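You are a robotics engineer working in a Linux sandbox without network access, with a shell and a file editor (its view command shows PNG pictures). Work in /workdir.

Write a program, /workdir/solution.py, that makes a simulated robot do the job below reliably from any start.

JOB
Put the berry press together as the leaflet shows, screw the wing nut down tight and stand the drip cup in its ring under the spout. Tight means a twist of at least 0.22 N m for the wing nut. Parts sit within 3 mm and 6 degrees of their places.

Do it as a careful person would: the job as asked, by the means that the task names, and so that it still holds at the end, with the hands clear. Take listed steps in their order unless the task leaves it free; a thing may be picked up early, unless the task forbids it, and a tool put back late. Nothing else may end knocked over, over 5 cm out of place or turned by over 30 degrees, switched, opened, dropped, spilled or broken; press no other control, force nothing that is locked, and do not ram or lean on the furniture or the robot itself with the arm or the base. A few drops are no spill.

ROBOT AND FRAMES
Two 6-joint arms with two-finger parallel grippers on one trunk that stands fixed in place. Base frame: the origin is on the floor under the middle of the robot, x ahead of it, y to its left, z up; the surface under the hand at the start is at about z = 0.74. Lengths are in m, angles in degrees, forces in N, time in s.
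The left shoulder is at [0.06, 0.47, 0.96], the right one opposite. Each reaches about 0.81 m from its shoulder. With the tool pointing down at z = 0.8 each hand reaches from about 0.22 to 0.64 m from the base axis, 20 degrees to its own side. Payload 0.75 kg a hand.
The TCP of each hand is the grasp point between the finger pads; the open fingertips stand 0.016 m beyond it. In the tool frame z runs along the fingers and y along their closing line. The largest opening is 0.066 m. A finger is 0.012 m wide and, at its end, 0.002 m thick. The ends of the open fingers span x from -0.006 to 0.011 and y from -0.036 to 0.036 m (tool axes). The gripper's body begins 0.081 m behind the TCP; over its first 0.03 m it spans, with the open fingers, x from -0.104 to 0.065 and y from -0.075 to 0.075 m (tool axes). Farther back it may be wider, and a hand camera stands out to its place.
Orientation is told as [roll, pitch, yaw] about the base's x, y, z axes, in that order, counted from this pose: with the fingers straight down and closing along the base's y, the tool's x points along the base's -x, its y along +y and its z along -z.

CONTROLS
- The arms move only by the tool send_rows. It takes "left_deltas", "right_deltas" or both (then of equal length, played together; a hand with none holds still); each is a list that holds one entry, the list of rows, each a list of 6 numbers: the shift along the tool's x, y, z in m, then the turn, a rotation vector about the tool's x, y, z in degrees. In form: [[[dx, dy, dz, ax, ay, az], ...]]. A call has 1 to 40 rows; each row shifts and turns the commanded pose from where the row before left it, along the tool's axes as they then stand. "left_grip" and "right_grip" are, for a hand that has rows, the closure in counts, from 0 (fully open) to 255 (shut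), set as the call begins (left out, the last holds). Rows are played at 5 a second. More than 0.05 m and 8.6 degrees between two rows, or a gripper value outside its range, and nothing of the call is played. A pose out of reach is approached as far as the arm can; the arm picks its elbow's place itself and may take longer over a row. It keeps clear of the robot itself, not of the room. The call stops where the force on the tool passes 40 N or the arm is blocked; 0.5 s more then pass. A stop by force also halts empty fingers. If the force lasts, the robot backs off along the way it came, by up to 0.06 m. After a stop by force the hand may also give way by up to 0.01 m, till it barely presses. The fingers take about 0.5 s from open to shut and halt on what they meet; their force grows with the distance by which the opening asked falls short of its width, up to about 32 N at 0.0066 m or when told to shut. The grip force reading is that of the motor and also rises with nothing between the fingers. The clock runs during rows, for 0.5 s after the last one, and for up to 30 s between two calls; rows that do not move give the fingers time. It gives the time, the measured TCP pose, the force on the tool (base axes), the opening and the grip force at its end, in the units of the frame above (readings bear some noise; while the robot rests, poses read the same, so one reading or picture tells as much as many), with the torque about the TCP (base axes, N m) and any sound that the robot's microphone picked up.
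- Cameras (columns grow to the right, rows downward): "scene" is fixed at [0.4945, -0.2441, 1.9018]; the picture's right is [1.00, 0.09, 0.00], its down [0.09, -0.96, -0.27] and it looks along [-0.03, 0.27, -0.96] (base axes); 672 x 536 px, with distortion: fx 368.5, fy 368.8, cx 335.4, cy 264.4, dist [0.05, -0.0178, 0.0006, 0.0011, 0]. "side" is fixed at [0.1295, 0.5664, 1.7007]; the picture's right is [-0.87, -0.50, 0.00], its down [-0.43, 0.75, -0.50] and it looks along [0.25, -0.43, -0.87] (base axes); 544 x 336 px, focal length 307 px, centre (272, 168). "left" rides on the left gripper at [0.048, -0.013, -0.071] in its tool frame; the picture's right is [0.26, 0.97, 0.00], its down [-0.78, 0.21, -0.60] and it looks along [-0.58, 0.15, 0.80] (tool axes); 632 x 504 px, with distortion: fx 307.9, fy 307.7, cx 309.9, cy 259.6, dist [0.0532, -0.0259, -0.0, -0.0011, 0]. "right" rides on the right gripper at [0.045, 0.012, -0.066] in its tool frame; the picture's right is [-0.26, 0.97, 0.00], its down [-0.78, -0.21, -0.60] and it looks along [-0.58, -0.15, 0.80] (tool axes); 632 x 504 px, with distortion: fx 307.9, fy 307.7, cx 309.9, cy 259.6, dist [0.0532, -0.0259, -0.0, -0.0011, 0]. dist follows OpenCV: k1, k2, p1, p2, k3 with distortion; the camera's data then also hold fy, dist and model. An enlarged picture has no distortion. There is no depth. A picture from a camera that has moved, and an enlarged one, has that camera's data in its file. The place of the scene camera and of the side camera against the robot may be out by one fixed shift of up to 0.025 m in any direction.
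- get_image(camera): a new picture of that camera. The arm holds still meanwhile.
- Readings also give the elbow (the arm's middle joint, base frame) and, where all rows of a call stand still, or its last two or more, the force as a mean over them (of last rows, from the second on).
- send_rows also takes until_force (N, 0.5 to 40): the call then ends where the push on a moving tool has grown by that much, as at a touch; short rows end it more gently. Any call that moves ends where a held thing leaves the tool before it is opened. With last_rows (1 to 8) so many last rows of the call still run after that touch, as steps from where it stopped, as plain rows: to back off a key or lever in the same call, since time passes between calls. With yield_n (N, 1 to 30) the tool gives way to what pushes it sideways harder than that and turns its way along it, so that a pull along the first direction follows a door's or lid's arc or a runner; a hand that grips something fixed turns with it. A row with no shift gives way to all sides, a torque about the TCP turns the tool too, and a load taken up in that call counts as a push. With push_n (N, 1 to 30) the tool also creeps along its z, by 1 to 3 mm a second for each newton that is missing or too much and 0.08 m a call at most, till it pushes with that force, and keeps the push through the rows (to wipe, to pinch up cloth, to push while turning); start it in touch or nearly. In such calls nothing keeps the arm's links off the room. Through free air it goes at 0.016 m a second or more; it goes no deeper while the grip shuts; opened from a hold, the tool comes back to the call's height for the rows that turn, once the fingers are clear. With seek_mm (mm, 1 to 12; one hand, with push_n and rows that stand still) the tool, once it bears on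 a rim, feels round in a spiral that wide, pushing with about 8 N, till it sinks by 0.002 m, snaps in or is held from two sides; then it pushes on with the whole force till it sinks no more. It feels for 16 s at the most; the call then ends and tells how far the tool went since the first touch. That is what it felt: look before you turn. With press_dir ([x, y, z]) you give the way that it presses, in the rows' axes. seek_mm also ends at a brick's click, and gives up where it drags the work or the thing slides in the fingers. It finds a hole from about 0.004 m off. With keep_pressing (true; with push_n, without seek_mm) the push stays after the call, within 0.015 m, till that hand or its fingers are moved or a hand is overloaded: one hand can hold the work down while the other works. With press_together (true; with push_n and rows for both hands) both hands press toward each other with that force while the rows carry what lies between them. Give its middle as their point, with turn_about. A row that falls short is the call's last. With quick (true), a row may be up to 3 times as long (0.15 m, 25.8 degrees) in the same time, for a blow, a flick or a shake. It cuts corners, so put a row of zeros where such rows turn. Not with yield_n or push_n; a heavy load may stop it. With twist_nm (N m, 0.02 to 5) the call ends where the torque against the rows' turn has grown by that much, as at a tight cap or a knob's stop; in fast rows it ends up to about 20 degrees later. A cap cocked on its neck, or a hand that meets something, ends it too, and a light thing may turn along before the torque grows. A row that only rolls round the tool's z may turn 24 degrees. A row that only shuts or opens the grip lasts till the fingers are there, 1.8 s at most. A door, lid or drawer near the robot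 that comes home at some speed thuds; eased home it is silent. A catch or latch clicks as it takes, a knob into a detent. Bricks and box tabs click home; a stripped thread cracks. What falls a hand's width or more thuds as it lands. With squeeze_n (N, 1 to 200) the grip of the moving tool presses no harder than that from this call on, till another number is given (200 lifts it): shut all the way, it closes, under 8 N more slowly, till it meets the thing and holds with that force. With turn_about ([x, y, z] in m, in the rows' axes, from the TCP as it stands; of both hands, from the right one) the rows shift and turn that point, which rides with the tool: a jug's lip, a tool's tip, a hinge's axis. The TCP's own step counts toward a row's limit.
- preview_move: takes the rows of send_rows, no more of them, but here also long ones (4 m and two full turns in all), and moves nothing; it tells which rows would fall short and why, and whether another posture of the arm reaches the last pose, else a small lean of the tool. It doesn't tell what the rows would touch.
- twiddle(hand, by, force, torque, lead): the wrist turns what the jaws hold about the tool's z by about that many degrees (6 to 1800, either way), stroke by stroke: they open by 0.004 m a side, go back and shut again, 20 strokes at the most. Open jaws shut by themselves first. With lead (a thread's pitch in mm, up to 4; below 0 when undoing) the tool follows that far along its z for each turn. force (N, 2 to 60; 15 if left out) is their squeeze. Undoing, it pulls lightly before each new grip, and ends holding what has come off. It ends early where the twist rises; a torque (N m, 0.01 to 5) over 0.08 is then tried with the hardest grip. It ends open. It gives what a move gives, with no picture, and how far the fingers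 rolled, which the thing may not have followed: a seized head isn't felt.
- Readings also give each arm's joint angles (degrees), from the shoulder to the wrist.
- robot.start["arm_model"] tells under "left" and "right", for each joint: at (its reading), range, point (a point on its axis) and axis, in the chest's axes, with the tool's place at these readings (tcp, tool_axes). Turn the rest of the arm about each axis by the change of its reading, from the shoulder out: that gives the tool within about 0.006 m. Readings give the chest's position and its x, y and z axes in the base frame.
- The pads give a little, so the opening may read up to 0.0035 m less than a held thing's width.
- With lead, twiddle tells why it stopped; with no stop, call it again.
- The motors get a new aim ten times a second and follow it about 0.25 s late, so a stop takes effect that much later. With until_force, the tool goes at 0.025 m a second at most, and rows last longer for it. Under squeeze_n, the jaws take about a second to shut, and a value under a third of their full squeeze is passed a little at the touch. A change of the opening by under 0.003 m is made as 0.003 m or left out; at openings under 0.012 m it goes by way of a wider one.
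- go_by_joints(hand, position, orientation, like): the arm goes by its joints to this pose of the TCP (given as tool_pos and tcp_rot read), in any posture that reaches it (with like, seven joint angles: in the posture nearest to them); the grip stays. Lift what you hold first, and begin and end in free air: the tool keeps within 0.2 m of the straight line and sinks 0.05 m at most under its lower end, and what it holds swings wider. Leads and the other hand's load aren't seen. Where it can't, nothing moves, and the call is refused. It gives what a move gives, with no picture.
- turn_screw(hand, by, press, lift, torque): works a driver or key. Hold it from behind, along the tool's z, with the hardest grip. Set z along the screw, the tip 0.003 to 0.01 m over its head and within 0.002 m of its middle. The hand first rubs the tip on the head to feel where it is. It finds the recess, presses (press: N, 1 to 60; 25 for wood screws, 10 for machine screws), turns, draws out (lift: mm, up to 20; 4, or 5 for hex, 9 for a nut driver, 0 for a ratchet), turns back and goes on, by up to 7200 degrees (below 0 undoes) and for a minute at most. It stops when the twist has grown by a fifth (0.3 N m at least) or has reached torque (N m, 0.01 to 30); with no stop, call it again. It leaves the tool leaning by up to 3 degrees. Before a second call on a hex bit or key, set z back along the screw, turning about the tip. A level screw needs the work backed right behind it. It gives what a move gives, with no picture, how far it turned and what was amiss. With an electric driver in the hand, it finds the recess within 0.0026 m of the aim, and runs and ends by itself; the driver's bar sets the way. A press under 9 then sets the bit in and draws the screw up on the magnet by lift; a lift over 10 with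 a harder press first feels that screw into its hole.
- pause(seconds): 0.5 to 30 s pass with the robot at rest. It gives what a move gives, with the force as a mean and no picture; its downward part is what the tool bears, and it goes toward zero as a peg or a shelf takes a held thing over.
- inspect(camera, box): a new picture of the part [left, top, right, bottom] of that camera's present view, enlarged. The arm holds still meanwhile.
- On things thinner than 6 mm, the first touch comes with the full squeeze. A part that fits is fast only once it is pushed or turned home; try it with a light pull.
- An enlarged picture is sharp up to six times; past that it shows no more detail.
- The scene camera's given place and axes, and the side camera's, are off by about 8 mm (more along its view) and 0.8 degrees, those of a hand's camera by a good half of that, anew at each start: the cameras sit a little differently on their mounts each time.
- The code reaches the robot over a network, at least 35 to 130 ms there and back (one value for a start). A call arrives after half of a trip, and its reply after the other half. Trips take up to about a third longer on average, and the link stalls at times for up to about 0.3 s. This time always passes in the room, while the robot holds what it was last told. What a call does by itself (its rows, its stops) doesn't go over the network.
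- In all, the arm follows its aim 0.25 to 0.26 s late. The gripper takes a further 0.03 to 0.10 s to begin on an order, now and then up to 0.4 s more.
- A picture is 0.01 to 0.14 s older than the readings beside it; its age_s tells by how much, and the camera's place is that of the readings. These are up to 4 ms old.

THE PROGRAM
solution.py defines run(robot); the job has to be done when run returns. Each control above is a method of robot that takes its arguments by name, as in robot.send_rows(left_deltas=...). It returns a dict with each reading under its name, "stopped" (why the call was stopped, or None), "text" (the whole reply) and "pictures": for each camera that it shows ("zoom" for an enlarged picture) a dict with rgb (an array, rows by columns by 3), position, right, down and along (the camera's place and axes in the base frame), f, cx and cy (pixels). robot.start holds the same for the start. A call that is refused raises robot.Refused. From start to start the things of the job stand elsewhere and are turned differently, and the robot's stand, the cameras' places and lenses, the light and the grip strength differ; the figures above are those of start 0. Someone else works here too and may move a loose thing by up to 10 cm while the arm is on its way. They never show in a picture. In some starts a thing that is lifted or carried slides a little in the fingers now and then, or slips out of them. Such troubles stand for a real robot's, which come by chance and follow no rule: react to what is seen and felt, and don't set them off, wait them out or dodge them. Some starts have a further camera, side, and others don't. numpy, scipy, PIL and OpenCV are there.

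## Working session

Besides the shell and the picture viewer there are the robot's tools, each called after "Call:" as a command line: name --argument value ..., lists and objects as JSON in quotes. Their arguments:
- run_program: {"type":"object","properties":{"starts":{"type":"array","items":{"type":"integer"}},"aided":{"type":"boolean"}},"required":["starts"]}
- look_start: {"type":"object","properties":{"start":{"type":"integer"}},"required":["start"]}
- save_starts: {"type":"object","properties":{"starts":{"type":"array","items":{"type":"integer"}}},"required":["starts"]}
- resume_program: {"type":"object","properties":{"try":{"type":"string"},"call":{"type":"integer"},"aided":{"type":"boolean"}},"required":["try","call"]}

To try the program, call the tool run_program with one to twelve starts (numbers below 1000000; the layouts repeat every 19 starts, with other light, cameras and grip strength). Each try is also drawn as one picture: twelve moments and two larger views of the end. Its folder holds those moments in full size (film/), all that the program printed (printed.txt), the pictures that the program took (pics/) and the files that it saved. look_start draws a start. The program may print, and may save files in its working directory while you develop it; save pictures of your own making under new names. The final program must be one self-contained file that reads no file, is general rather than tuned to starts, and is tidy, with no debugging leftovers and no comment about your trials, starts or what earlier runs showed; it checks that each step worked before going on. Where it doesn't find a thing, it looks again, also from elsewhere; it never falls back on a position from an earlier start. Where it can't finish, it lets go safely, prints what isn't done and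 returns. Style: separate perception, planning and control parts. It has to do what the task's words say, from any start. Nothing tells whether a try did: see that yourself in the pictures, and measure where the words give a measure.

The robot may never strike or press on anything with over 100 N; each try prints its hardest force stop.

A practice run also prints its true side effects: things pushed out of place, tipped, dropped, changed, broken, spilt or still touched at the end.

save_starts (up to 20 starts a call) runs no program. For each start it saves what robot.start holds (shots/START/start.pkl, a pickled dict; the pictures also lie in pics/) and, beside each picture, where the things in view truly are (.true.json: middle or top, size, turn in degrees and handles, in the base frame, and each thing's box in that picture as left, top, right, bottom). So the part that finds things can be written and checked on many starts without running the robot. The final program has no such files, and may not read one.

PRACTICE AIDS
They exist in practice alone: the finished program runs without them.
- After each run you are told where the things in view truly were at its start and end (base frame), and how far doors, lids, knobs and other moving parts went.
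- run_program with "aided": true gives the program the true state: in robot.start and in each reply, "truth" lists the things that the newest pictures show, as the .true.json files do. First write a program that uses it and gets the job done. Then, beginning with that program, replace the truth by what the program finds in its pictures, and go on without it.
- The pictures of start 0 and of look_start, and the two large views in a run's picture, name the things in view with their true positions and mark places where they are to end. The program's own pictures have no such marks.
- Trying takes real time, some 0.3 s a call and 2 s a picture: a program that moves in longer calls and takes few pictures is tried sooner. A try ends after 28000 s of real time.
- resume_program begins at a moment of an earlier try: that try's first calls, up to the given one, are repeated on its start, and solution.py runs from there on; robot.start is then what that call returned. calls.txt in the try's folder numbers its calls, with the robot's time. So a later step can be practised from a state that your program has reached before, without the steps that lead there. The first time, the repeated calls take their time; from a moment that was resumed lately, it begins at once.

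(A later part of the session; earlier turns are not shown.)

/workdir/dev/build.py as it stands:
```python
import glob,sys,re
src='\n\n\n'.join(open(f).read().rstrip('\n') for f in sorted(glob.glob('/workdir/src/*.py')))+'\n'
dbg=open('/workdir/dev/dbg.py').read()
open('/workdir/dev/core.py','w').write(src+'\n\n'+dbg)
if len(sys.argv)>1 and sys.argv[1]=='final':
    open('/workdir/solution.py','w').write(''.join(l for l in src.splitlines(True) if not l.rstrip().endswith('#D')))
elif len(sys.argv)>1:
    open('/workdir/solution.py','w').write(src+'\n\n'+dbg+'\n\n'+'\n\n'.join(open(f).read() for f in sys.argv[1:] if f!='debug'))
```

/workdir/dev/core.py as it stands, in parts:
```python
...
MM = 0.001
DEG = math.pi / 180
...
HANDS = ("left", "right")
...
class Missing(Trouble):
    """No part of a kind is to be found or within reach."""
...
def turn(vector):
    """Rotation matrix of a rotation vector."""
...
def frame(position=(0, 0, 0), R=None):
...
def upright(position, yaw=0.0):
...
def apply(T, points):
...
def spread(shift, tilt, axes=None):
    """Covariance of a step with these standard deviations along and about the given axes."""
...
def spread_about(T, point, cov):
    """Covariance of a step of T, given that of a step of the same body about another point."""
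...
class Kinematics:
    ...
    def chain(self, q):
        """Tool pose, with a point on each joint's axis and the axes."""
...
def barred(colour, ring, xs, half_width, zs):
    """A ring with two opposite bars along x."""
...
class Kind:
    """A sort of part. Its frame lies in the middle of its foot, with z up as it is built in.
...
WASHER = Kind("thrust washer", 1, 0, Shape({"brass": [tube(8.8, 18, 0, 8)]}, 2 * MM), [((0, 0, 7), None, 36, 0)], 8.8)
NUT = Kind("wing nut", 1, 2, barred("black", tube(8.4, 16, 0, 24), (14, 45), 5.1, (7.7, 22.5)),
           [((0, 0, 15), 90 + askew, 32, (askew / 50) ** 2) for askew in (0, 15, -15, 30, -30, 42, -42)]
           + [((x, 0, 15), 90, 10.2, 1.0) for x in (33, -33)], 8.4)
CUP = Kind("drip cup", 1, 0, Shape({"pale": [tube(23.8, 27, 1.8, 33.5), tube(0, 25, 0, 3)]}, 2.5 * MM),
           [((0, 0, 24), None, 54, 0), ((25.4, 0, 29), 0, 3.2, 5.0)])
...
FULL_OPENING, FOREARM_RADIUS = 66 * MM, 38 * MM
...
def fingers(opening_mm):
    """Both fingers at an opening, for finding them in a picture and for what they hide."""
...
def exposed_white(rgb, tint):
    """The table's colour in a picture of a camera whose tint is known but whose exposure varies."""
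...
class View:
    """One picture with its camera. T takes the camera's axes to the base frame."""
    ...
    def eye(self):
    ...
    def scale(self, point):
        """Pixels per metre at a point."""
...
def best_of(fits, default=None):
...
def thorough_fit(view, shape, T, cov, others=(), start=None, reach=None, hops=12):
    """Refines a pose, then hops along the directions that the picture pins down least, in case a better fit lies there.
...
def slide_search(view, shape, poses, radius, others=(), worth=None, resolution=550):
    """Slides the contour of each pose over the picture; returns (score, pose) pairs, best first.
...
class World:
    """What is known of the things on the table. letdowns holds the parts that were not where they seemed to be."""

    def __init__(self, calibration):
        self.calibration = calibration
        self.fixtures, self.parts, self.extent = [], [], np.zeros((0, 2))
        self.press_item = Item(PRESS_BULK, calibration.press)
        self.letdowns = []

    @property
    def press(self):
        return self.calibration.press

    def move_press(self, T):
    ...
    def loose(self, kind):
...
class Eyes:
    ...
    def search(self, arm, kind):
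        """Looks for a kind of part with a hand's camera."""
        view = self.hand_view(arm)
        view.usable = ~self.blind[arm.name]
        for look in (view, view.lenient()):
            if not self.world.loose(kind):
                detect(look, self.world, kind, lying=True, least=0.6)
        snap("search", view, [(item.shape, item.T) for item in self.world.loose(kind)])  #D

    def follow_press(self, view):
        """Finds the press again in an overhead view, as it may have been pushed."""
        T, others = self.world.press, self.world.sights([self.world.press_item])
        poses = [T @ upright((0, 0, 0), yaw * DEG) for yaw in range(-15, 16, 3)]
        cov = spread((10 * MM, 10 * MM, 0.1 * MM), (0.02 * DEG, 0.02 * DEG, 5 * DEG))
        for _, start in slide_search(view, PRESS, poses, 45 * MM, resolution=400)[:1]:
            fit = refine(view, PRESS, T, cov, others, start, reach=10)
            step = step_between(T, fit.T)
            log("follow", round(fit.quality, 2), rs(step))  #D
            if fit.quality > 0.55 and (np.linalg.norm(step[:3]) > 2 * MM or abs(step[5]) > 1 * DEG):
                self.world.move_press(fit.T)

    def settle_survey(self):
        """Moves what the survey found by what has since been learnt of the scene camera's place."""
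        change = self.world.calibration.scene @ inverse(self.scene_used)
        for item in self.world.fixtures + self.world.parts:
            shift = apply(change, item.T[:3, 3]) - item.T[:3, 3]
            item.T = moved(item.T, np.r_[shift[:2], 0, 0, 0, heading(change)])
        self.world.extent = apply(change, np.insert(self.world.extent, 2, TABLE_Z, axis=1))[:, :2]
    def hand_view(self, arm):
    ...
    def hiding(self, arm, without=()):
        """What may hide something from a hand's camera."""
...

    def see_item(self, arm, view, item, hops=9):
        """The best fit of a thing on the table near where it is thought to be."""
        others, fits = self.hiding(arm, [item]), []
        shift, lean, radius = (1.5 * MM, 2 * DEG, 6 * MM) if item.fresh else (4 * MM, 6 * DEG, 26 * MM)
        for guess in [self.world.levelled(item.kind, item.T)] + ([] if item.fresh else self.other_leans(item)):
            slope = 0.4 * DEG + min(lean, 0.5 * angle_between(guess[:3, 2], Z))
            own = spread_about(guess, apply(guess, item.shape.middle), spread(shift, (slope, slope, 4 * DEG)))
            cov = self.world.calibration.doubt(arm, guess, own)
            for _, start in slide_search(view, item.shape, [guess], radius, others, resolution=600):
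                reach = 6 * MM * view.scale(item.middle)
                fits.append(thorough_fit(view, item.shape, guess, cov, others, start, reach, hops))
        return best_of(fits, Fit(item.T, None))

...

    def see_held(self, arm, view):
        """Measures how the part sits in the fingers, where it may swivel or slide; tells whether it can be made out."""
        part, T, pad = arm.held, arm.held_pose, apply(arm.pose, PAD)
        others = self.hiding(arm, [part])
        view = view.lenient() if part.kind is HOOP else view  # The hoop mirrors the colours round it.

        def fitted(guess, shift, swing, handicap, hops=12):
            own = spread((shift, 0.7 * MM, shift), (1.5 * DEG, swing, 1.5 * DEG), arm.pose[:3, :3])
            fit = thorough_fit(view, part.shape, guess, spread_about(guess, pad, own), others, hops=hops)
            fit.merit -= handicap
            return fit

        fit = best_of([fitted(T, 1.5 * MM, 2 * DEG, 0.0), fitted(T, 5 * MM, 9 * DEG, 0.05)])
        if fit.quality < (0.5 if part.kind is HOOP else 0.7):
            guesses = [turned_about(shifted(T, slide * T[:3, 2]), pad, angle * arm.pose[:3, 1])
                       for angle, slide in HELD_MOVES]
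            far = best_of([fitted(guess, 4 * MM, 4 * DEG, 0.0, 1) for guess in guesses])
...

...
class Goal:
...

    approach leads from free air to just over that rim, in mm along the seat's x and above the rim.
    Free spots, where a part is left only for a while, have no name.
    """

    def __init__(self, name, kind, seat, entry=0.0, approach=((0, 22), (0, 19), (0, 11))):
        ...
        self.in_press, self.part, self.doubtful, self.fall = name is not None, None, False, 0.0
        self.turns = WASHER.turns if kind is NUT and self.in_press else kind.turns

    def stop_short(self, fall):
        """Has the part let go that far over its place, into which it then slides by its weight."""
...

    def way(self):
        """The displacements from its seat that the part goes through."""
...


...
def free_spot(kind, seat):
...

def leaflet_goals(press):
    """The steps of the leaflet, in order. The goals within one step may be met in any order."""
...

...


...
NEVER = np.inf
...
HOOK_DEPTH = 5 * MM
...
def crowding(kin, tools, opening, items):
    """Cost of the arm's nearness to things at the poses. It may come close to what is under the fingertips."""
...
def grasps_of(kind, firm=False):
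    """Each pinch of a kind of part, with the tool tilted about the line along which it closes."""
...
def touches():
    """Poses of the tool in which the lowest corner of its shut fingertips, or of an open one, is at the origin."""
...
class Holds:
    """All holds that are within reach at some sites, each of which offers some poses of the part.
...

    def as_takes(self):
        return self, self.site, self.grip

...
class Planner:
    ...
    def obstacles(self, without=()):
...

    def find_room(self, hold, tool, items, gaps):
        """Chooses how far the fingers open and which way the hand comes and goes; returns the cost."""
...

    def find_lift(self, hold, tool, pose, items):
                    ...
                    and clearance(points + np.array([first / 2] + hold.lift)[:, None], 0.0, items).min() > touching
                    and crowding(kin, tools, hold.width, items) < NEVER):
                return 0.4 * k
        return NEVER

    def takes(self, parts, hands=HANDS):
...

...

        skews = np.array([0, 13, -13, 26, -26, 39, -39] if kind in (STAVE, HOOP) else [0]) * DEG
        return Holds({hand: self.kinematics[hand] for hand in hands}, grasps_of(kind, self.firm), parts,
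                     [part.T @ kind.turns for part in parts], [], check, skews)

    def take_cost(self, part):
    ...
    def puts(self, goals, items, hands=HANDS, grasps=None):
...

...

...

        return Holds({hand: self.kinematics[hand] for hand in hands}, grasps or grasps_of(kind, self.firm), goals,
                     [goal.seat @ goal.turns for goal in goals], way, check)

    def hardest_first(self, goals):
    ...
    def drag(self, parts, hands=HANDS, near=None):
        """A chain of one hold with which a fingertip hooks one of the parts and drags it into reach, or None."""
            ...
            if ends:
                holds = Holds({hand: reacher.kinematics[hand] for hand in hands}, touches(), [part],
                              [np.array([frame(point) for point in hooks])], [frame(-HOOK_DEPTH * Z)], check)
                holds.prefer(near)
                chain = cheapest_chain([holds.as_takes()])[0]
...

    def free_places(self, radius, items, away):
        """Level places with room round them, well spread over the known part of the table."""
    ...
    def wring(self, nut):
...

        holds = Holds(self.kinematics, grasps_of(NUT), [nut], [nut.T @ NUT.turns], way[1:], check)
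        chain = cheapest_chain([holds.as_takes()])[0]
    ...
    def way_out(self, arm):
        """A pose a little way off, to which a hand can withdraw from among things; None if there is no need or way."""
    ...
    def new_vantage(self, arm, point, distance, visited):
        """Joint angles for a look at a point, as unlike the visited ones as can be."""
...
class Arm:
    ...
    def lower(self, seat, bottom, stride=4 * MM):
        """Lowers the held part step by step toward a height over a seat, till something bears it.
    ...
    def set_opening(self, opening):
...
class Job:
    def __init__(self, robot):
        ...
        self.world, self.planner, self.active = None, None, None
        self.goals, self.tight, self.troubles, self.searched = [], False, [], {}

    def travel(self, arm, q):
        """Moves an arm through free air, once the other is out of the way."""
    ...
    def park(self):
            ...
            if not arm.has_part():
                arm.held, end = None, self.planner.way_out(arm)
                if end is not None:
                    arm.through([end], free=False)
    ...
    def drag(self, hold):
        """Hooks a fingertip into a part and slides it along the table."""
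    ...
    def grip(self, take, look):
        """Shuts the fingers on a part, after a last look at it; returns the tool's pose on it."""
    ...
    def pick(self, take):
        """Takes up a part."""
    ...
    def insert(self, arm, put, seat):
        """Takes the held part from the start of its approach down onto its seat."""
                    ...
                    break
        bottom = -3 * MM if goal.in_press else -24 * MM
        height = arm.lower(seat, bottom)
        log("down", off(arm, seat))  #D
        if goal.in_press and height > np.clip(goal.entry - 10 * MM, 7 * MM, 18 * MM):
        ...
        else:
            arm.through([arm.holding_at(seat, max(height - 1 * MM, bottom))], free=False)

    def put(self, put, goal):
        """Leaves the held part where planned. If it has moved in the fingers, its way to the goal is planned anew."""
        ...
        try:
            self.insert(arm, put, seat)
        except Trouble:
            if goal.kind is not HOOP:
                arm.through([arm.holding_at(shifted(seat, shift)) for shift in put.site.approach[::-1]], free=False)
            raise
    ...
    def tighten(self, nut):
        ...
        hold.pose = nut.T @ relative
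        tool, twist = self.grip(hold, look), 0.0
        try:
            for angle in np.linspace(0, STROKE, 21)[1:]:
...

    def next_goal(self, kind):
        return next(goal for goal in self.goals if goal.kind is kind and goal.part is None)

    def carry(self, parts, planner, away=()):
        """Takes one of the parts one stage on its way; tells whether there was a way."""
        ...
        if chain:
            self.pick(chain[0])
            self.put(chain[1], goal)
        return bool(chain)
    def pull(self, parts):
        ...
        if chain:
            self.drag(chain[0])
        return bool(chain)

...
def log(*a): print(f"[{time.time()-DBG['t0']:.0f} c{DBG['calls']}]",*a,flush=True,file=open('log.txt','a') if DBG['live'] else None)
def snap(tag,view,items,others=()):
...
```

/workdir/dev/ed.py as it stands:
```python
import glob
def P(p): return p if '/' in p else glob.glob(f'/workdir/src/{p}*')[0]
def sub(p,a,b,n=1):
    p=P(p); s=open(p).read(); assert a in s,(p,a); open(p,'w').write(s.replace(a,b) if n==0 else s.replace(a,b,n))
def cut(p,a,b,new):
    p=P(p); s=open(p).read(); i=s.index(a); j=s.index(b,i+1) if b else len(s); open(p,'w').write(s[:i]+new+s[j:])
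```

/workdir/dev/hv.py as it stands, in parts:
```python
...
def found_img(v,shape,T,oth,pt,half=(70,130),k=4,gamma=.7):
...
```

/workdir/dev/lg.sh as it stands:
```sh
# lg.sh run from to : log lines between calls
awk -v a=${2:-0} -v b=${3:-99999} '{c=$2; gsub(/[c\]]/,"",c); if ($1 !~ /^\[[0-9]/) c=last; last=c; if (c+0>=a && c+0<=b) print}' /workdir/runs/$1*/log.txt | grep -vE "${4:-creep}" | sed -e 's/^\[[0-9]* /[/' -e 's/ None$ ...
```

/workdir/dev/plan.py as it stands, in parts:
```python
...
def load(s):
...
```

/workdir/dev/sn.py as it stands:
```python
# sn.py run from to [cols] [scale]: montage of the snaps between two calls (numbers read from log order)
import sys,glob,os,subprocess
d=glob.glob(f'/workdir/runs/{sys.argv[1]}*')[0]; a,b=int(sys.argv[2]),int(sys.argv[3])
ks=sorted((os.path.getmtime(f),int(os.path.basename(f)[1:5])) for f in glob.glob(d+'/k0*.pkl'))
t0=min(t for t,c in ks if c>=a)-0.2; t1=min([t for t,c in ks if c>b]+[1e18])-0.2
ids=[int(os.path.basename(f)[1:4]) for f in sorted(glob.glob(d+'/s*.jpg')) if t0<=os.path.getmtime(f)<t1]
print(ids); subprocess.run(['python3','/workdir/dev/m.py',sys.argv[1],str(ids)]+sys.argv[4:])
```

```bash
cd /workdir; export OMP_NUM_THREADS=1; python3 dev/build.py; cat > dev/flip1.py <<'EOF'
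import sys,glob; sys.path.insert(0,'dev')
from core import *; from viz import *; from hv import found_img
def loadp(f):
    k=pickle.load(open(f,'rb'))
    if k['kind']!='wing nut': return None
    p=dict(k['pic'],rgb=k['raw']); k['view']=View(p,exposed_white(k['raw'],k['tint']),k['VT']); return k
FLIP=frame(24*MM*Z,turn(X*math.pi))
ims=[]
for f in sorted(glob.glob(sys.argv[1])):
    try: k=loadp(f)
    except Exception as e: continue
    if k is None: continue
    v=k['view']; oth=[(fingers(round(k['opening']/MM)),k['pose'])]
    res=[]
    for G in (k['T'],k['T']@FLIP):
        cov=spread_about(G,apply(G,NUT.shape.middle),spread((4*MM,4*MM,3*MM),(1.5*DEG,1.5*DEG,4*DEG)))
        fits=[thorough_fit(v,NUT.shape,G,cov,oth,s,6*MM*v.scale(G[:3,3]),9) for _,s in slide_search(v,NUT.shape,[G],20*MM,oth,resolution=600)]
        res.append(best_of(fits))
    print(f[5:], [(round(r.quality,2),round(r.merit,2)) for r in res], round(res[1].merit-res[0].merit,2), flush=True)
    if len(sys.argv)>2: ims.append(np.hstack([found_img(v,NUT.shape,r.T,oth,apply(r.T,NUT.shape.middle),(110,80),3) for r in res]))
if ims: cv2.imwrite('/tmp/v.jpg',np.vstack(ims))
EOF
python3 dev/flip1.py 'runs/071_start82/k05[4-8]*_part.pkl' 1
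```

```text
071_start82/k0545_part.pkl [(np.float64(0.82), np.float64(0.85)), (np.float64(0.62), np.float64(0.62))] -0.23
071_start82/k0548_part.pkl [(np.float64(0.81), np.float64(0.78)), (np.float64(0.63), np.float64(0.59))] -0.19
071_start82/k0577_part.pkl [(np.float64(0.61), np.float64(0.63)), (np.float64(0.74), np.float64(0.79))] 0.16
071_start82/k0580_part.pkl [(np.float64(0.66), np.float64(0.63)), (np.float64(0.78), np.float64(0.77))] 0.14
```

View /tmp/v.jpg

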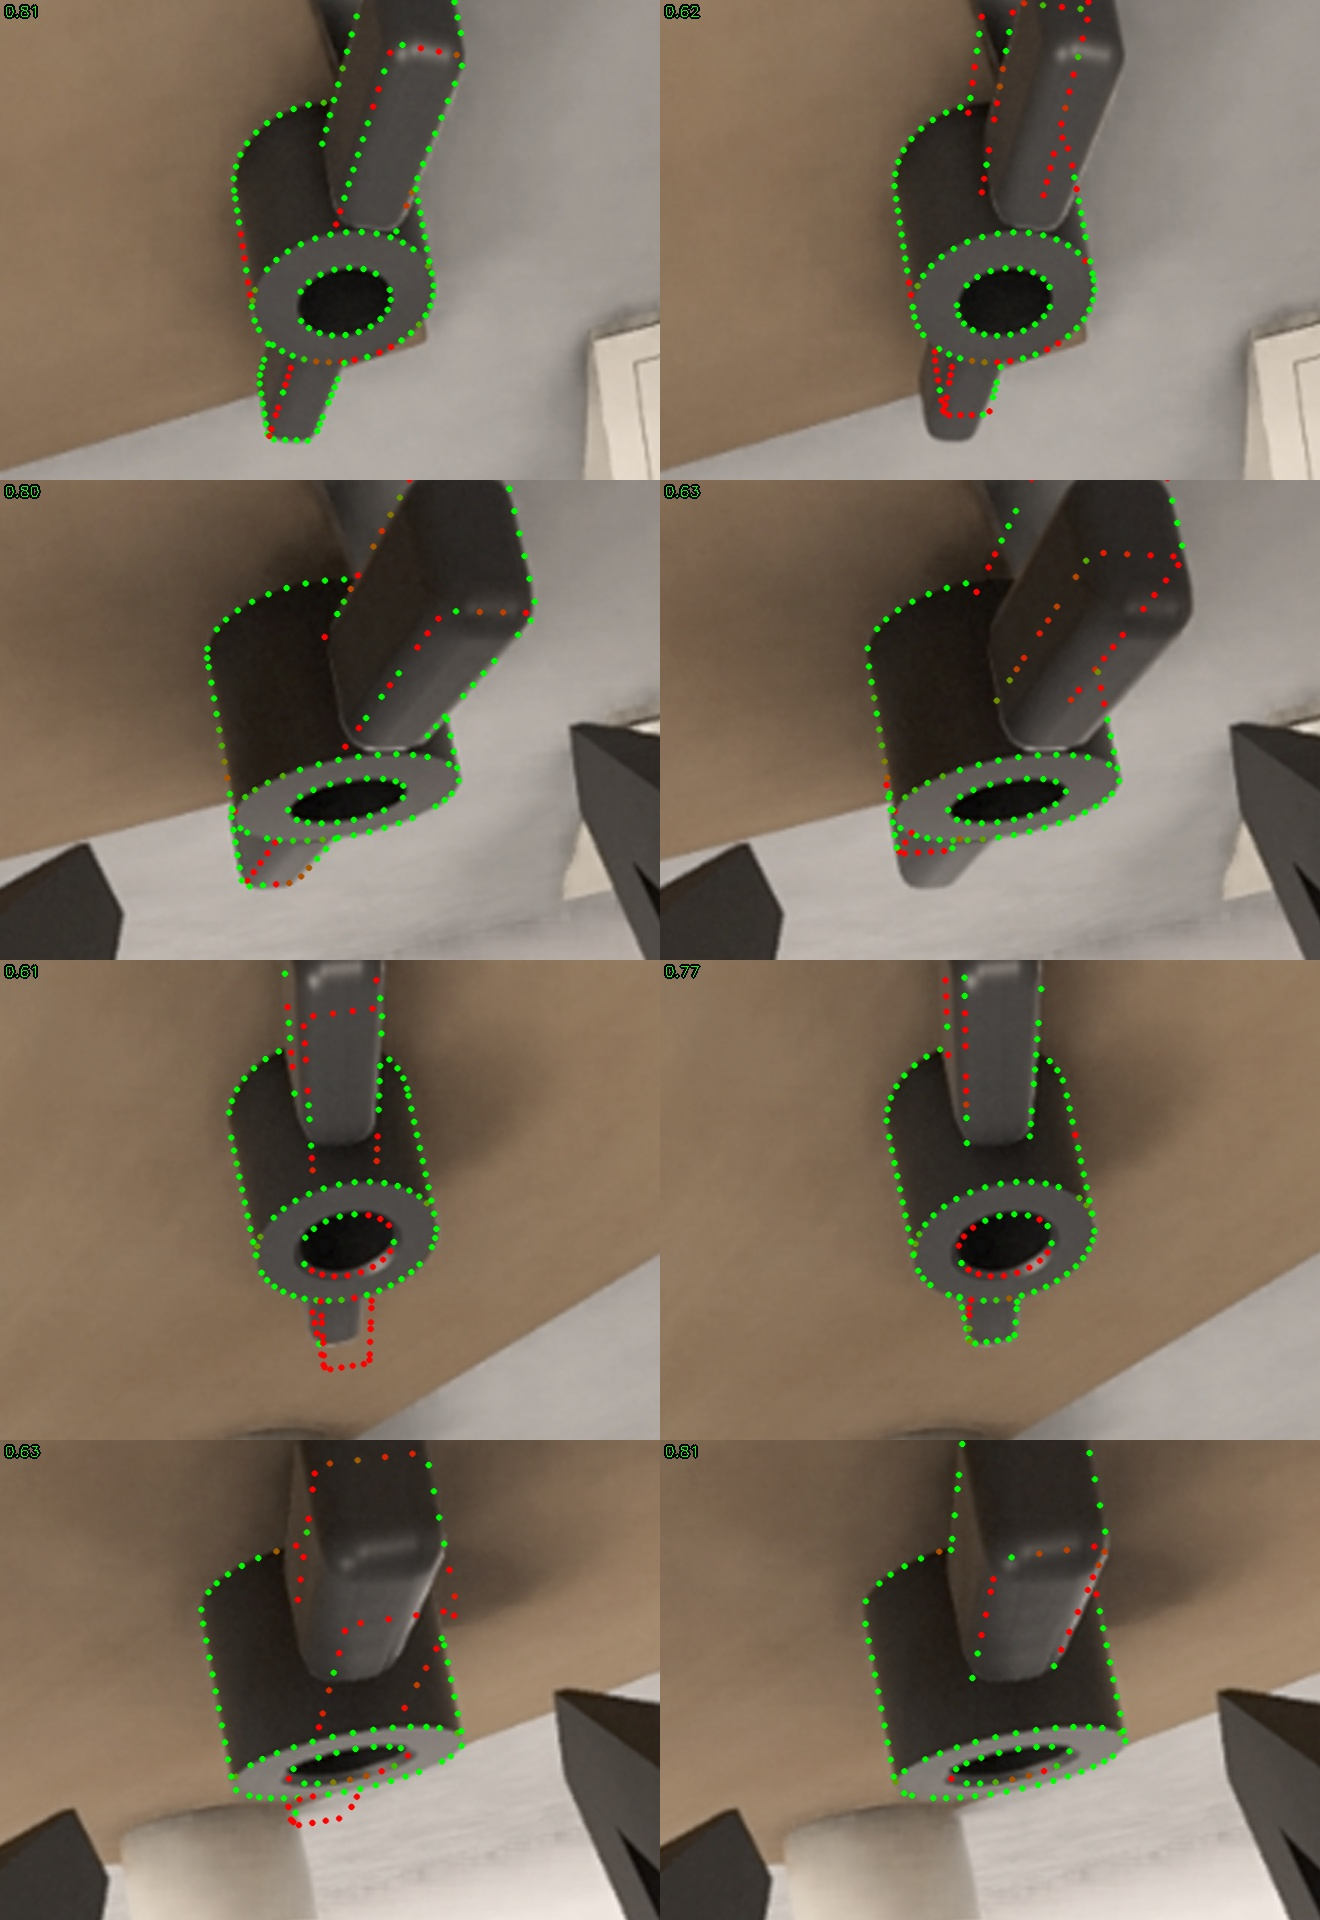

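```bash
cd /workdir; export OMP_NUM_THREADS=1; timeout 500 python3 dev/flip1.py 'runs/0[4-7]*/k0[4-9]*_part.pkl' | sed 's/np.float64//g' > /tmp/flip.txt; wc -l /tmp/flip.txt; awk '{print $NF}' /tmp/flip.txt | sort -n | tr '\n' ' '; sort -k6 -n -t' ' /tmp/flip.txt | tail -12; cat dev/dry.py | head -120
```

```text
88 /tmp/flip.txt
-0.27 -0.25 -0.23 -0.21 -0.19 -0.17 -0.15 -0.15 -0.14 -0.13 -0.12 -0.12 -0.11 -0.11 -0.11 -0.11 -0.11 -0.11 -0.11 -0.1 -0.1 -0.1 -0.1 -0.1 -0.1 -0.1 -0.09 -0.09 -0.09 -0.08 -0.08 -0.08 -0.08 -0.08 -0.08 -0.08 -0.07 -0.07 -0.07 -0.07 -0.07 -0.07 -0.07 -0.07 -0.07 -0.06 -0.06 -0.06 -0.06 -0.06 -0.06 -0.06 -0.06 -0.06 -0.06 -0.05 -0.05 -0.05 -0.05 -0.05 -0.05 -0.05 -0.04 -0.04 -0.04 -0.04 -0.04 -0.04 -0.04 -0.04 -0.04 -0.04 -0.03 -0.03 -0.02 -0.02 -0.02 -0.02 -0.01 -0.01 -0.01 0.0 0.02 0.03 0.03 0.05 0.14 0.16 070_start88/k0623_part.pkl [((0.79), (0.79)), ((0.82), (0.77))] -0.02
071_start91/k0604_part.pkl [((0.77), (0.78)), ((0.78), (0.76))] -0.02
051_start62/k0750_part.pkl [((0.84), (0.79)), ((0.83), (0.78))] -0.01
059_start66/k0676_part.pkl [((0.7), (0.72)), ((0.73), (0.72))] -0.01
070_start81/k0675_part.pkl [((0.83), (0.81)), ((0.85), (0.8))] -0.01
051_start62/k0753_part.pkl [((0.72), (0.75)), ((0.77), (0.75))] 0.0
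059_start76/k0634_part.pkl [((0.77), (0.8)), ((0.85), (0.82))] 0.02
059_start83/k0692_part.pkl [((0.8), (0.81)), ((0.86), (0.84))] 0.03
070_start81/k0648_part.pkl [((0.69), (0.72)), ((0.72), (0.75))] 0.03
059_start83/k0695_part.pkl [((0.67), (0.73)), ((0.8), (0.79))] 0.05
071_start82/k0580_part.pkl [((0.66), (0.63)), ((0.78), (0.77))] 0.14
071_start82/k0577_part.pkl [((0.61), (0.63)), ((0.74), (0.79))] 0.16
# dry run of the job's planning logic; argv: seeds (layout = seed % 19; seeds >= 19 shuffle some parts), cost limit
import sys; sys.path.insert(0,'dev')
from plan import *
import core
core.log=lambda *a:None
import os
WEAK=bool(os.environ.get('WEAK'))
class Dry(Job):
    def __init__(s,w,lim):
        s.world,s.planner,s.active,s.tight,s.troubles=w,Planner(w,KIN),None,False,[]; s.arms={}; s.out=[]; s.n=0; s.lim=lim
    def prepare(s):
        s.goals=[g for step in leaflet_goals(s.world.press) for g in s.planner.hardest_first(step)]; return True
    def approach(s,plan,parts):
        t=time.time(); c=plan(parts); t=time.time()-t
        if c and (max(h.cost for h in c)>s.lim or len(c)>4 or len(c)==1 or t>15 or len(getattr(plan,'keywords',{}).get('away',()))): s.out.append(f'{parts[0].kind.name[:6]} '+describe(c)[:150]+f' {t:.0f}s')
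        return c
    def pick(s,take): s.part=take.site
    def put(s,put,goal):
        s.n+=1; s.part.T=shifted(put.pose,-put.site.fall*Z); s.part.placed=put.site.in_press; put.site.part=s.part
    def drag(s,h): h.site.T=shifted(h.site.T,h.lift[0])
    def is_weak(s): return WEAK
    def survey(s,wanted=None): pass
    def screw_down(s,nut): s.planner.crank(nut.T[:3,3]); return True
    def tighten(s,nut): s.planner.stretched().wring(nut); return True
def shuffle(w,seed):
    r=np.random.default_rng(seed)
    for part in r.choice(w.parts,6,replace=False):
        if part.T[2,2]<.9: continue
        for _ in range(30):
            T=moved(part.T,np.r_[r.uniform(.04,.1)*unit(np.r_[r.standard_normal(2),0]),0,0,r.uniform(-.6,.6)])
            if not(.23<T[0,3]<.72 and abs(T[1,3])<.68): continue
            T=w.rest(part.kind,T,T[:3,3]+9*Z); p=apply(T,part.kind.points); p[:,2]=np.maximum(p[:,2],p[:,2].min()+.004)
            if T[2,2]>.99 and clearance(p,0.,w.items([part]))>.003 and min((q.distance(T[None,:3,3]+.004*Z)[0] for q in w.parts if q is not part))>part.kind.radius*.5 and min(np.linalg.norm((T[:3,3]-k.shoulder)[:2]) for k in KIN.values())<.73: part.T=T; break
def topple(w,seed):
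    r=np.random.default_rng(seed+1000)
    for part in r.choice(w.loose(STAVE),2,replace=False):
        for _ in range(30):
            c=part.middle+r.uniform(0,.06)*unit(np.r_[r.standard_normal(2),0]); c[2]=TABLE_Z
            if not(.23<c[0]<.72 and abs(c[1])<.68) or min(np.linalg.norm((c-k.shoulder)[:2]) for k in KIN.values())>.70: continue
            R0=turn(Z*r.uniform(0,6.28))@turn((Y if r.random()<.65 else X)*90*DEG); ax=np.cross(R0[:,2],Z); best=None
            for a in np.arange(-30,31,3)*DEG:
                R=turn(ax*a)@R0; T=frame(c-R@STAVE.shape.middle,R); p=apply(T,STAVE.points); T=shifted(T,Z*(w.ground(p)-p[:,2]).max())
                h=apply(T,[0,0,.033])[2]
                if best is None or h<best[0]: best=(h,T)
            T=best[1]; p=apply(T,STAVE.points)
            if min(q.distance(p).min() for q in w.parts if q is not part)>.002 and w.press_item.distance(p+.003*Z).min()>0 and w.fixtures[-1].distance(p).min()>.003: part.T=T; break
if __name__=='__main__':
  for s in eval(sys.argv[1]):
    w=load(s%19); t=time.time()
    if s>=19: shuffle(w,s)
    if s>=57: topple(w,s)
    j=Dry(w,float(sys.argv[2])); res='ok'
    try: j.assemble()
    except Trouble as e: res=f'FAIL {e} {[(q.kind.name[:6],r1(q.middle[:2],100,0)) for q in w.loose(next(g for g in j.goals if g.part is None).kind)]}'
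    print(s,res,f'{time.time()-t:.0f}s moves',j.n,*('\n   '+o for o in j.out),flush=True)
```

```bash
cd /workdir; bash dev/lg.sh 071_start86 621 720 'lower|offsets|left_|right_|chest' | cut -c1-200 | head -60; python3 dev/sn.py 071_start86 621 690 3 0.8
```

```text
[c621] follow 0.77 [0.1, -0.0, 0.0]mm [0.0, -0.0, -0.0]deg
[c621] recall 16 []
[c621] survey [('thrust', 0.57)] 16
[c621] ===== at[46,-36]:r 1.2 w36z10 t50 o58 > thrus:r 1.1 w36z10 t50 o51
[c622]   miss right [-3.6, 8.3, -12.0] [-1.5, -1.8, 0.6, 1.5, -0.5, -0.9] [1.7, 0.6, -0.6, -1.3, 0.1, 1.0] [-18.0, 17.0, 111.0, 50.0, 67.0, 41.0]
[c624] see thrust washer 0.57 0.81 [1.7, -1.3, -2.1]mm [0.2, -0.1, -0.0]deg
[c624] chain at[46,-36]:r 1.1 w36z10 t45 o58 > thrus:r 1.5 w36z10 t45 o51
[c627] see thrust washer 0.65 0.99 [-0.6, -0.5, -0.5]mm [0.4, -0.3, -0.2]deg
[c630] at part [-1.4, 0.1, 0.4] [0.15, 0.04, 0.15] [-3.7, 0.1, 4.0]
[c632] closed [40.8, 36.0] [-0.08, 0.06, 0.01] [-2.5, -0.5, 3.4] 20.3
[c634] TROUBLE thrust washer the fingers did not close on the thrust washer
[c654] follow 0.78 [0.1, -0.0, 0.0]mm [0.0, 0.0, -0.0]deg
[c654] recall 15 ['thrust washer']
[c654] survey [] 15
[c671] follow 0.77 [0.1, -0.0, 0.0]mm [-0.0, -0.0, -0.1]deg
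[c671] recall 15 ['thrust washer']
[c671] survey [('thrust', 0.45)] 16
[c671] ===== at[46,-36]:r 1.2 w36z10 t50 o58 > thrus:r 1.1 w36z10 t50 o51
[c674] see thrust washer 0.59 0.98 [1.7, -0.8, -2.0]mm [0.0, -0.0, -0.0]deg
[c674] chain at[46,-36]:r 1.1 w36z10 t45 o58 > thrus:r 1.5 w36z10 t45 o51
[c677] see thrust washer 0.67 0.99 [-0.2, -0.5, 0.3]mm [0.3, -0.2, -0.0]deg
[c680] at part [-0.6, -0.6, 0.5] [0.08, 0.02, 0.16] [-4.8, -0.2, 3.6]
[c682] closed [39.8, 36.0] [-0.11, -0.01, -0.12] [-5.4, -0.2, 3.4] 19.7
[c684] TROUBLE thrust washer the fingers did not close on the thrust washer
[c704] follow 0.76 [0.1, -0.0, 0.0]mm [0.0, -0.0, -0.0]deg
[c704] recall 15 ['thrust washer']
[c704] survey [] 15
[83, 84, 85, 86, 87, 88, 89, 90]
```

View /tmp/v.jpg

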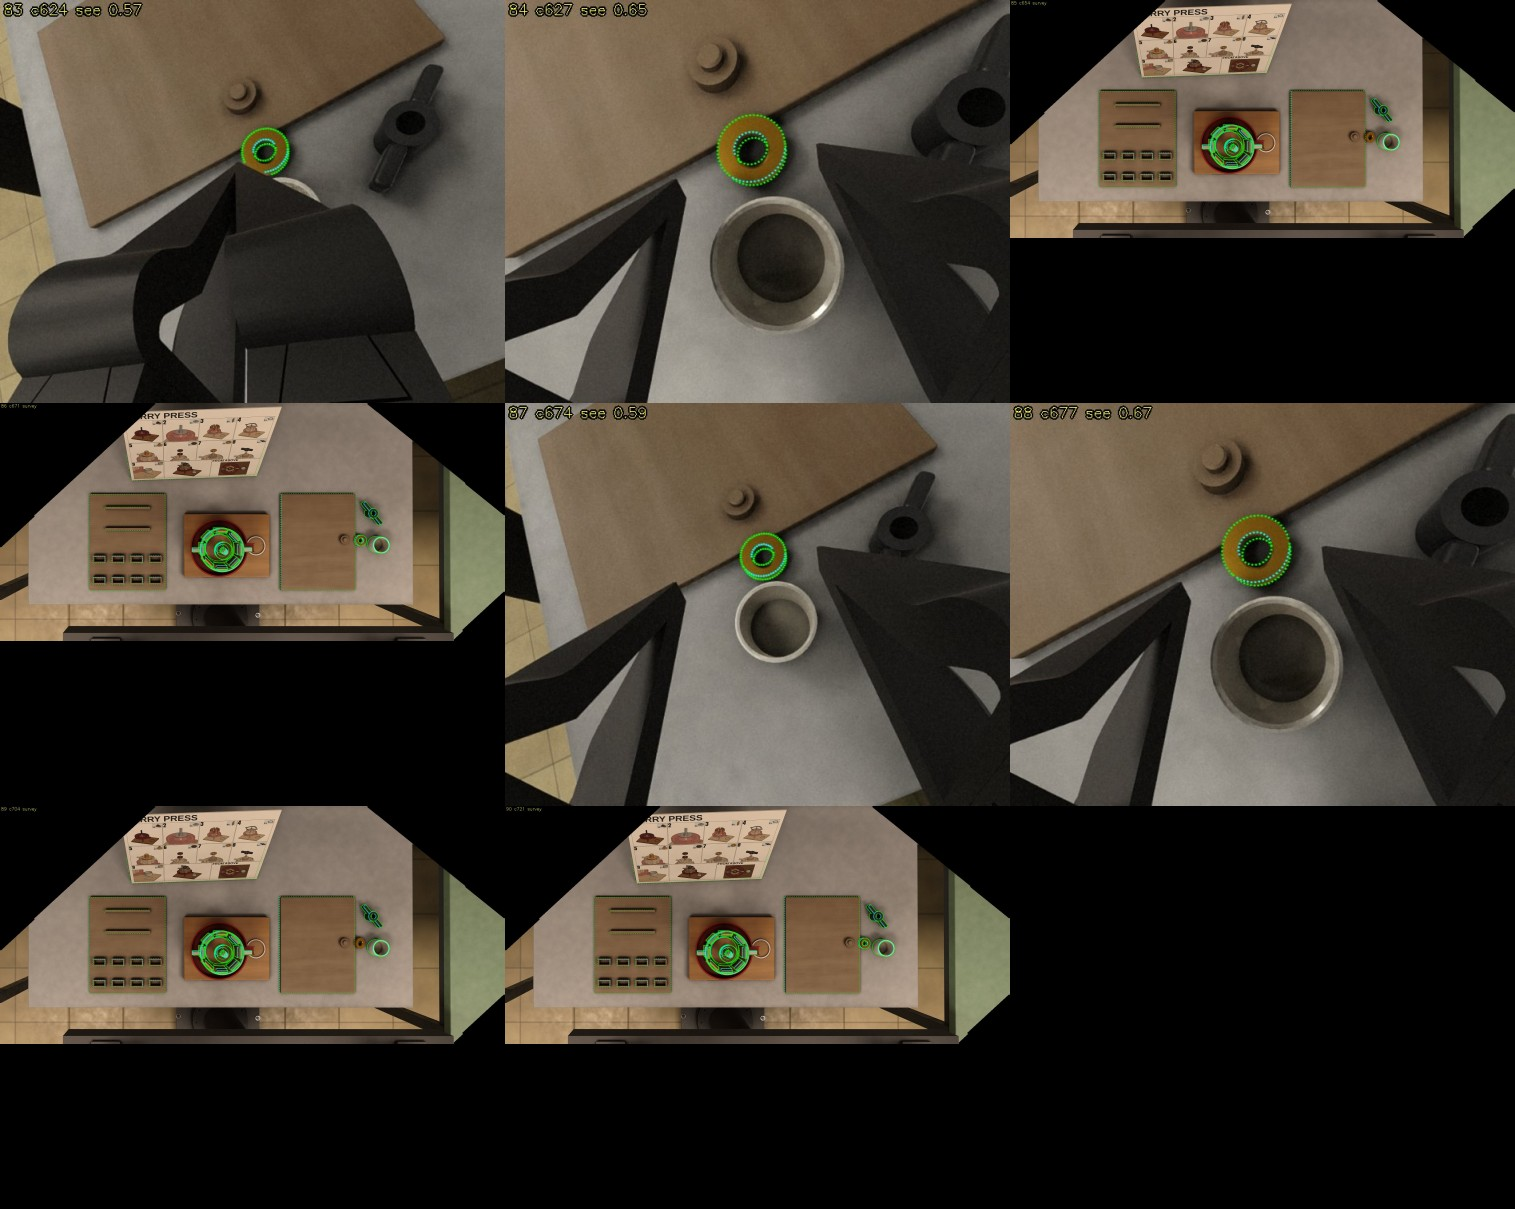

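```bash
cd /workdir; export OMP_NUM_THREADS=1; rm -rf src_071; cp -r src src_071; cat > /tmp/e1.py <<'EOF'
import sys; sys.path.insert(0,'dev')
from ed import *
# models
sub('20','''CUP = Kind("drip cup"''','''OVERTURNED_NUT = Kind("overturned wing nut", 0, 2, barred("black", NUT.shape.solids[0], (14, 45), 5.1, (1.5, 16.3)),
                      NUT.pinches[:-2], 8.4)
CUP = Kind("drip cup"''')
# world
sub('36','''    """What is known of the things on the table. letdowns holds the parts that were not where they seemed to be."""
''','''    """What is known of the things on the table.

    letdowns holds the parts that were not where they seemed to be, failures the tool's poses that ended in trouble.
    """
''')
sub('36','''        self.letdowns = []
''','''        self.letdowns, self.failures = [], []
''')
# eyes
sub('38','''    def see_held(self, arm, view):''','''    def see_overturn(self, arm, nut):
        """How much better a loose nut fits upside down, with its wings low on the hub, than the right way up."""
        view = self.hand_view(arm)
        fits = [self.see_item(arm, view, nut, shape=kind.shape) for kind in (NUT, OVERTURNED_NUT)]
        log("overturn", [(round(fit.quality, 2), round(fit.merit, 2)) for fit in fits])  #D
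        snap("overturn", view, [(OVERTURNED_NUT.shape, fits[1].T)], self.hiding(arm, [nut]))  #D
        return fits[1].merit - fits[0].merit

    def see_held(self, arm, view):''')
sub('38','''    def see_item(self, arm, view, item, hops=9):
        """The best fit of a thing on the table near where it is thought to be."""
        others, fits = self.hiding(arm, [item]), []
''','''    def see_item(self, arm, view, item, hops=9, shape=None):
        """The best fit of a thing on the table, or of another shape in its stead, near where it is thought to be."""
        others, fits, shape = self.hiding(arm, [item]), [], shape or item.shape
''')
sub('38','''            own = spread_about(guess, apply(guess, item.shape.middle), spread''','''            own = spread_about(guess, apply(guess, shape.middle), spread''')
sub('38','''slide_search(view, item.shape, [guess], radius''','''slide_search(view, shape, [guess], radius''')
sub('38','''thorough_fit(view, item.shape, guess, cov, others, start, reach, hops)''','''thorough_fit(view, shape, guess, cov, others, start, reach, hops)''')
# goals
sub('40','''    Free spots, where a part is left only for a while, have no name.
''','''    The ground is felt for down to a depth under the seat. turns lead to the other poses that will do.
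    Free spots, where a part is left only for a while, have no name.
''')
sub('40','''        self.turns = WASHER.turns if kind is NUT and self.in_press else kind.turns
''','''        self.turns = WASHER.turns if kind is NUT and self.in_press else kind.turns
        self.depth = 3 * MM if self.in_press else 24 * MM
''')
sub('40','''def leaflet_goals(press):''','''def tipping_goal(places):
    """A goal for the overturned nut: at any of the places, so far round on a wing's tip that it tips upright."""
    R = turn(Y * 110 * DEG)
    corners = OVERTURNED_NUT.shape.corners @ R.T
    leaning = frame(np.array([-NUT.radius, 0, 0]) - corners[corners[:, 2].argmin()] * [1, 0, 1], R)
    goal = free_spot(OVERTURNED_NUT, np.eye(4))
    poses = np.array([upright(place, yaw * DEG) @ leaning for place in places for yaw in range(0, 360, 20)])
    goal.turns, goal.depth = (poses.reshape(-1, 1, 4, 4) @ NUT.turns).reshape(-1, 4, 4), 3 * MM
    return goal


def leaflet_goals(press):''')
# planner
sub('42','''    def as_takes(self):''','''    def avoid(self, failures):
        """Makes the holds dearer whose tool stands much as in one of the given poses."""
        for tool in failures:
            change = self.poses[self.pose] @ self.grasps.tools[self.grip // 2] - tool
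            self.cost += 1.2 * np.maximum(1 - np.linalg.norm(change * [1, 1, 1, 15], axis=(1, 2)), 0)

    def as_takes(self):''')
sub('42','''    def find_room(self, hold''','''    def holds(self, hands, *details):
        """The holds that some hands have. Those that are like one that has failed come last."""
        holds = Holds({hand: self.kinematics[hand] for hand in hands}, *details)
        holds.avoid(self.world.failures)
        return holds

    def find_room(self, hold''')
sub('42','''                    and crowding(kin, tools, hold.width, items) < NEVER):
                return 0.4 * k''','''                    and crowding(kin, [tool] + tools, hold.width, items) < NEVER):
                return 0.4 * k''')
sub('42','''        return Holds({hand: self.kinematics[hand] for hand in hands}, grasps_of(kind, self.firm), parts,
                     [part.T @ kind.turns for part in parts], [], check, skews)
''','''        return self.holds(hands, grasps_of(kind, self.firm), parts, [part.T @ kind.turns for part in parts], [], check,
                          skews)
''')
sub('42','''        return Holds({hand: self.kinematics[hand] for hand in hands}, grasps or grasps_of(kind, self.firm), goals,
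                     [goal.seat @ goal.turns for goal in goals], way, check)
''','''        return self.holds(hands, grasps or grasps_of(kind, self.firm), goals,
                          [goal.seat @ goal.turns for goal in goals], way, check)
''')
sub('42','''                holds = Holds({hand: reacher.kinematics[hand] for hand in hands}, touches(), [part],
                              [np.array([frame(point) for point in hooks])], [frame(-HOOK_DEPTH * Z)], check)
''','''                holds = reacher.holds(hands, touches(), [part], [np.array([frame(point) for point in hooks])],
                                      [frame(-HOOK_DEPTH * Z)], check)
''')
sub('42','''Holds(self.kinematics, grasps_of(NUT), [nut], [nut.T @ NUT.turns], way[1:], check)''','''self.holds(HANDS, grasps_of(NUT), [nut], [nut.T @ NUT.turns], way[1:], check)''')
# job
sub('60','''        self.goals, self.tight, self.troubles, self.searched = [], False, [], {}
''','''        self.goals, self.tight, self.troubles, self.searched, self.fallen = [], False, [], {}, set()

    @contextlib.contextmanager
    def attempting(self, hold):
        """Notes a hold that ends in trouble, so that others are tried next."""
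        try:
            yield
        except Trouble:
            self.world.failures.append(hold.tool(hold.pose))
            raise
''')
sub('60','''        bottom = -3 * MM if goal.in_press else -24 * MM
        height = arm.lower(seat, bottom)
''','''        height = arm.lower(seat, -goal.depth)
''')
sub('60','''max(height - 1 * MM, bottom))''','''max(height - 1 * MM, -goal.depth))''')
sub('60','''        try:
            self.insert(arm, put, seat)
        except Trouble:
            if goal.kind''','''        try:
            with self.attempting(put):
                self.insert(arm, put, seat)
        except Trouble:
            if goal.kind''')
sub('60','''        tool, twist = self.grip(hold, look), 0.0
        try:''','''        with self.attempting(hold):
            tool, twist = self.grip(hold, look), 0.0
        try:''')
sub('60','''    def next_goal(self, kind):
        return next(''','''    def next_goal(self, kind):
        if kind is OVERTURNED_NUT:
            return tipping_goal(self.planner.free_places(NUT.radius, self.planner.obstacles(self.world.loose(kind))))
        return next(''')
sub('42','''    def free_places(self, radius, items, away):''','''    def free_places(self, radius, items, away=()):''')
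sub('60','''            self.pick(chain[0])
            self.put(chain[1], goal)''','''            with self.attempting(chain[0]):
                self.pick(chain[0])
            self.put(chain[1], goal)''')
sub('60','''            self.drag(chain[0])
        return bool(chain)''','''            with self.attempting(chain[0]):
                self.drag(chain[0])
        return bool(chain)''')
sub('60','''        if not self.world.loose(kind):
            raise Missing(f"no {kind.name} is to be found")
        return self.world.loose(kind)
''','''        if not self.world.loose(kind):
            self.world.letdowns.clear()
            raise Missing(f"no {kind.name} is to be found")
        if kind is NUT and kind in self.fallen:
            return [self.tell_way_up(*self.world.loose(kind))]
        return self.world.loose(kind)

    def tell_way_up(self, nut):
        """Looks from three sides at a nut that has fallen; returns it, as an overturned one if it lies upside down."""
        arm = min(self.arms.values(), key=lambda arm: np.linalg.norm(arm.kin.shoulder - nut.middle))
        visited, odds = [], 0.0
        for _ in range(3):
            visited.append(self.planner.new_vantage(arm, nut.middle, 0.2, visited))
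            self.travel(arm, visited[-1])
            arm.set_opening(FULL_OPENING)
            odds += self.eyes.see_overturn(arm, nut)
        if odds > 0:
            nut.kind, nut.shape = OVERTURNED_NUT, OVERTURNED_NUT.shape
        else:
            self.fallen.remove(NUT)
        return nut
''')
sub('60','''                arm.held, end = None, self.planner.way_out(arm)
''','''                self.fallen |= {arm.held.kind} if arm.held else set()
                arm.held, end = None, self.planner.way_out(arm)
''')
EOF
python3 /tmp/e1.py && python3 dev/build.py && cat dev/pa.sh dev/e_rel.py dev/e_full.py; sed -n 1,60p dev/plan.py
```

```text
export OMP_NUM_THREADS=1; cd /workdir; python3 dev/build.py
(timeout ${T:-570} python3 dev/dry.py "list($1)[::2]" $2 > /tmp/p1 2>&1 & timeout ${T:-570} python3 dev/dry.py "list($1)[1::2]" $2 > /tmp/p2 2>&1; wait); cat /tmp/p1 /tmp/p2
import traceback
WEAK_GRIP=99
def run(robot):
    job,ex=restore('/workdir/runs/065_start68/ck0491_before_hoop.pkl',Spy(robot))
    goal=job.next_goal(HOOP)
    try:
        job.persist(goal.name, functools.partial(job.advance, goal), 20)
        job.park()
    except Exception: log(traceback.format_exc()); print('EXC')
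import traceback
plain_run=run
def run(robot):
    DBG['keep']=True
    try: plain_run(Spy(robot))
    except Exception: log(traceback.format_exc()); print('EXC')
    import resource; log('cpu',time.process_time(),'MB',resource.getrusage(0).ru_maxrss/1024)
import sys,time; sys.path.insert(0,'dev')
from det import *
st=pickle.load(open('shots/0/start.pkl','rb')); KIN={h:Kinematics(st['arm_model'][h],st['chest position']) for h in HANDS}
def load(s):
    d=pickle.load(open(f'dev/world{s}.pkl','rb')); w=World(Calibration(np.eye(4),d['press']))
    w.fixtures=[Item(sh,T) for sh,T in zip((RACK,TRAY,LEAFLET),d['fix'])]; w.parts=[Item(NAME[n].shape,T,NAME[n]) for n,T in d['parts']]
    w.note_extent(d.get('extent',np.zeros((0,2)))); return w
if __name__=='__main__':
  lim=float(sys.argv[2]) if len(sys.argv)>2 else 4
  for s in eval(sys.argv[1]):
    w=load(s); P=Planner(w,KIN); out=[]; t=time.time(); n=0
    for step in leaflet_goals(w.press):
        for goal in P.hardest_first(step):
            for k in range(4):
                parts=[q for q in w.parts if q.kind is goal.kind and not q.placed]; t0=time.time()
                c=P.plan(goal,parts) if parts else None
                if c is None: out.append(f'  **{goal.name} NONE {[np.round(q.middle,2).tolist() for q in parts]} {time.time()-t0:.0f}s'); break
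                n+=1
                if max(h.cost for h in c)>lim or len(c)>4 or time.time()-t0>8: out.append('  '+describe(c)+f' {time.time()-t0:.0f}s')
                part=c[0].site; part.T=c[1].pose
                if c[1].site is goal: part.placed=True; goal.part=part; break
    print(s,f'{time.time()-t:.0f}s moves',n,*('\n'+o for o in out),flush=True)
```

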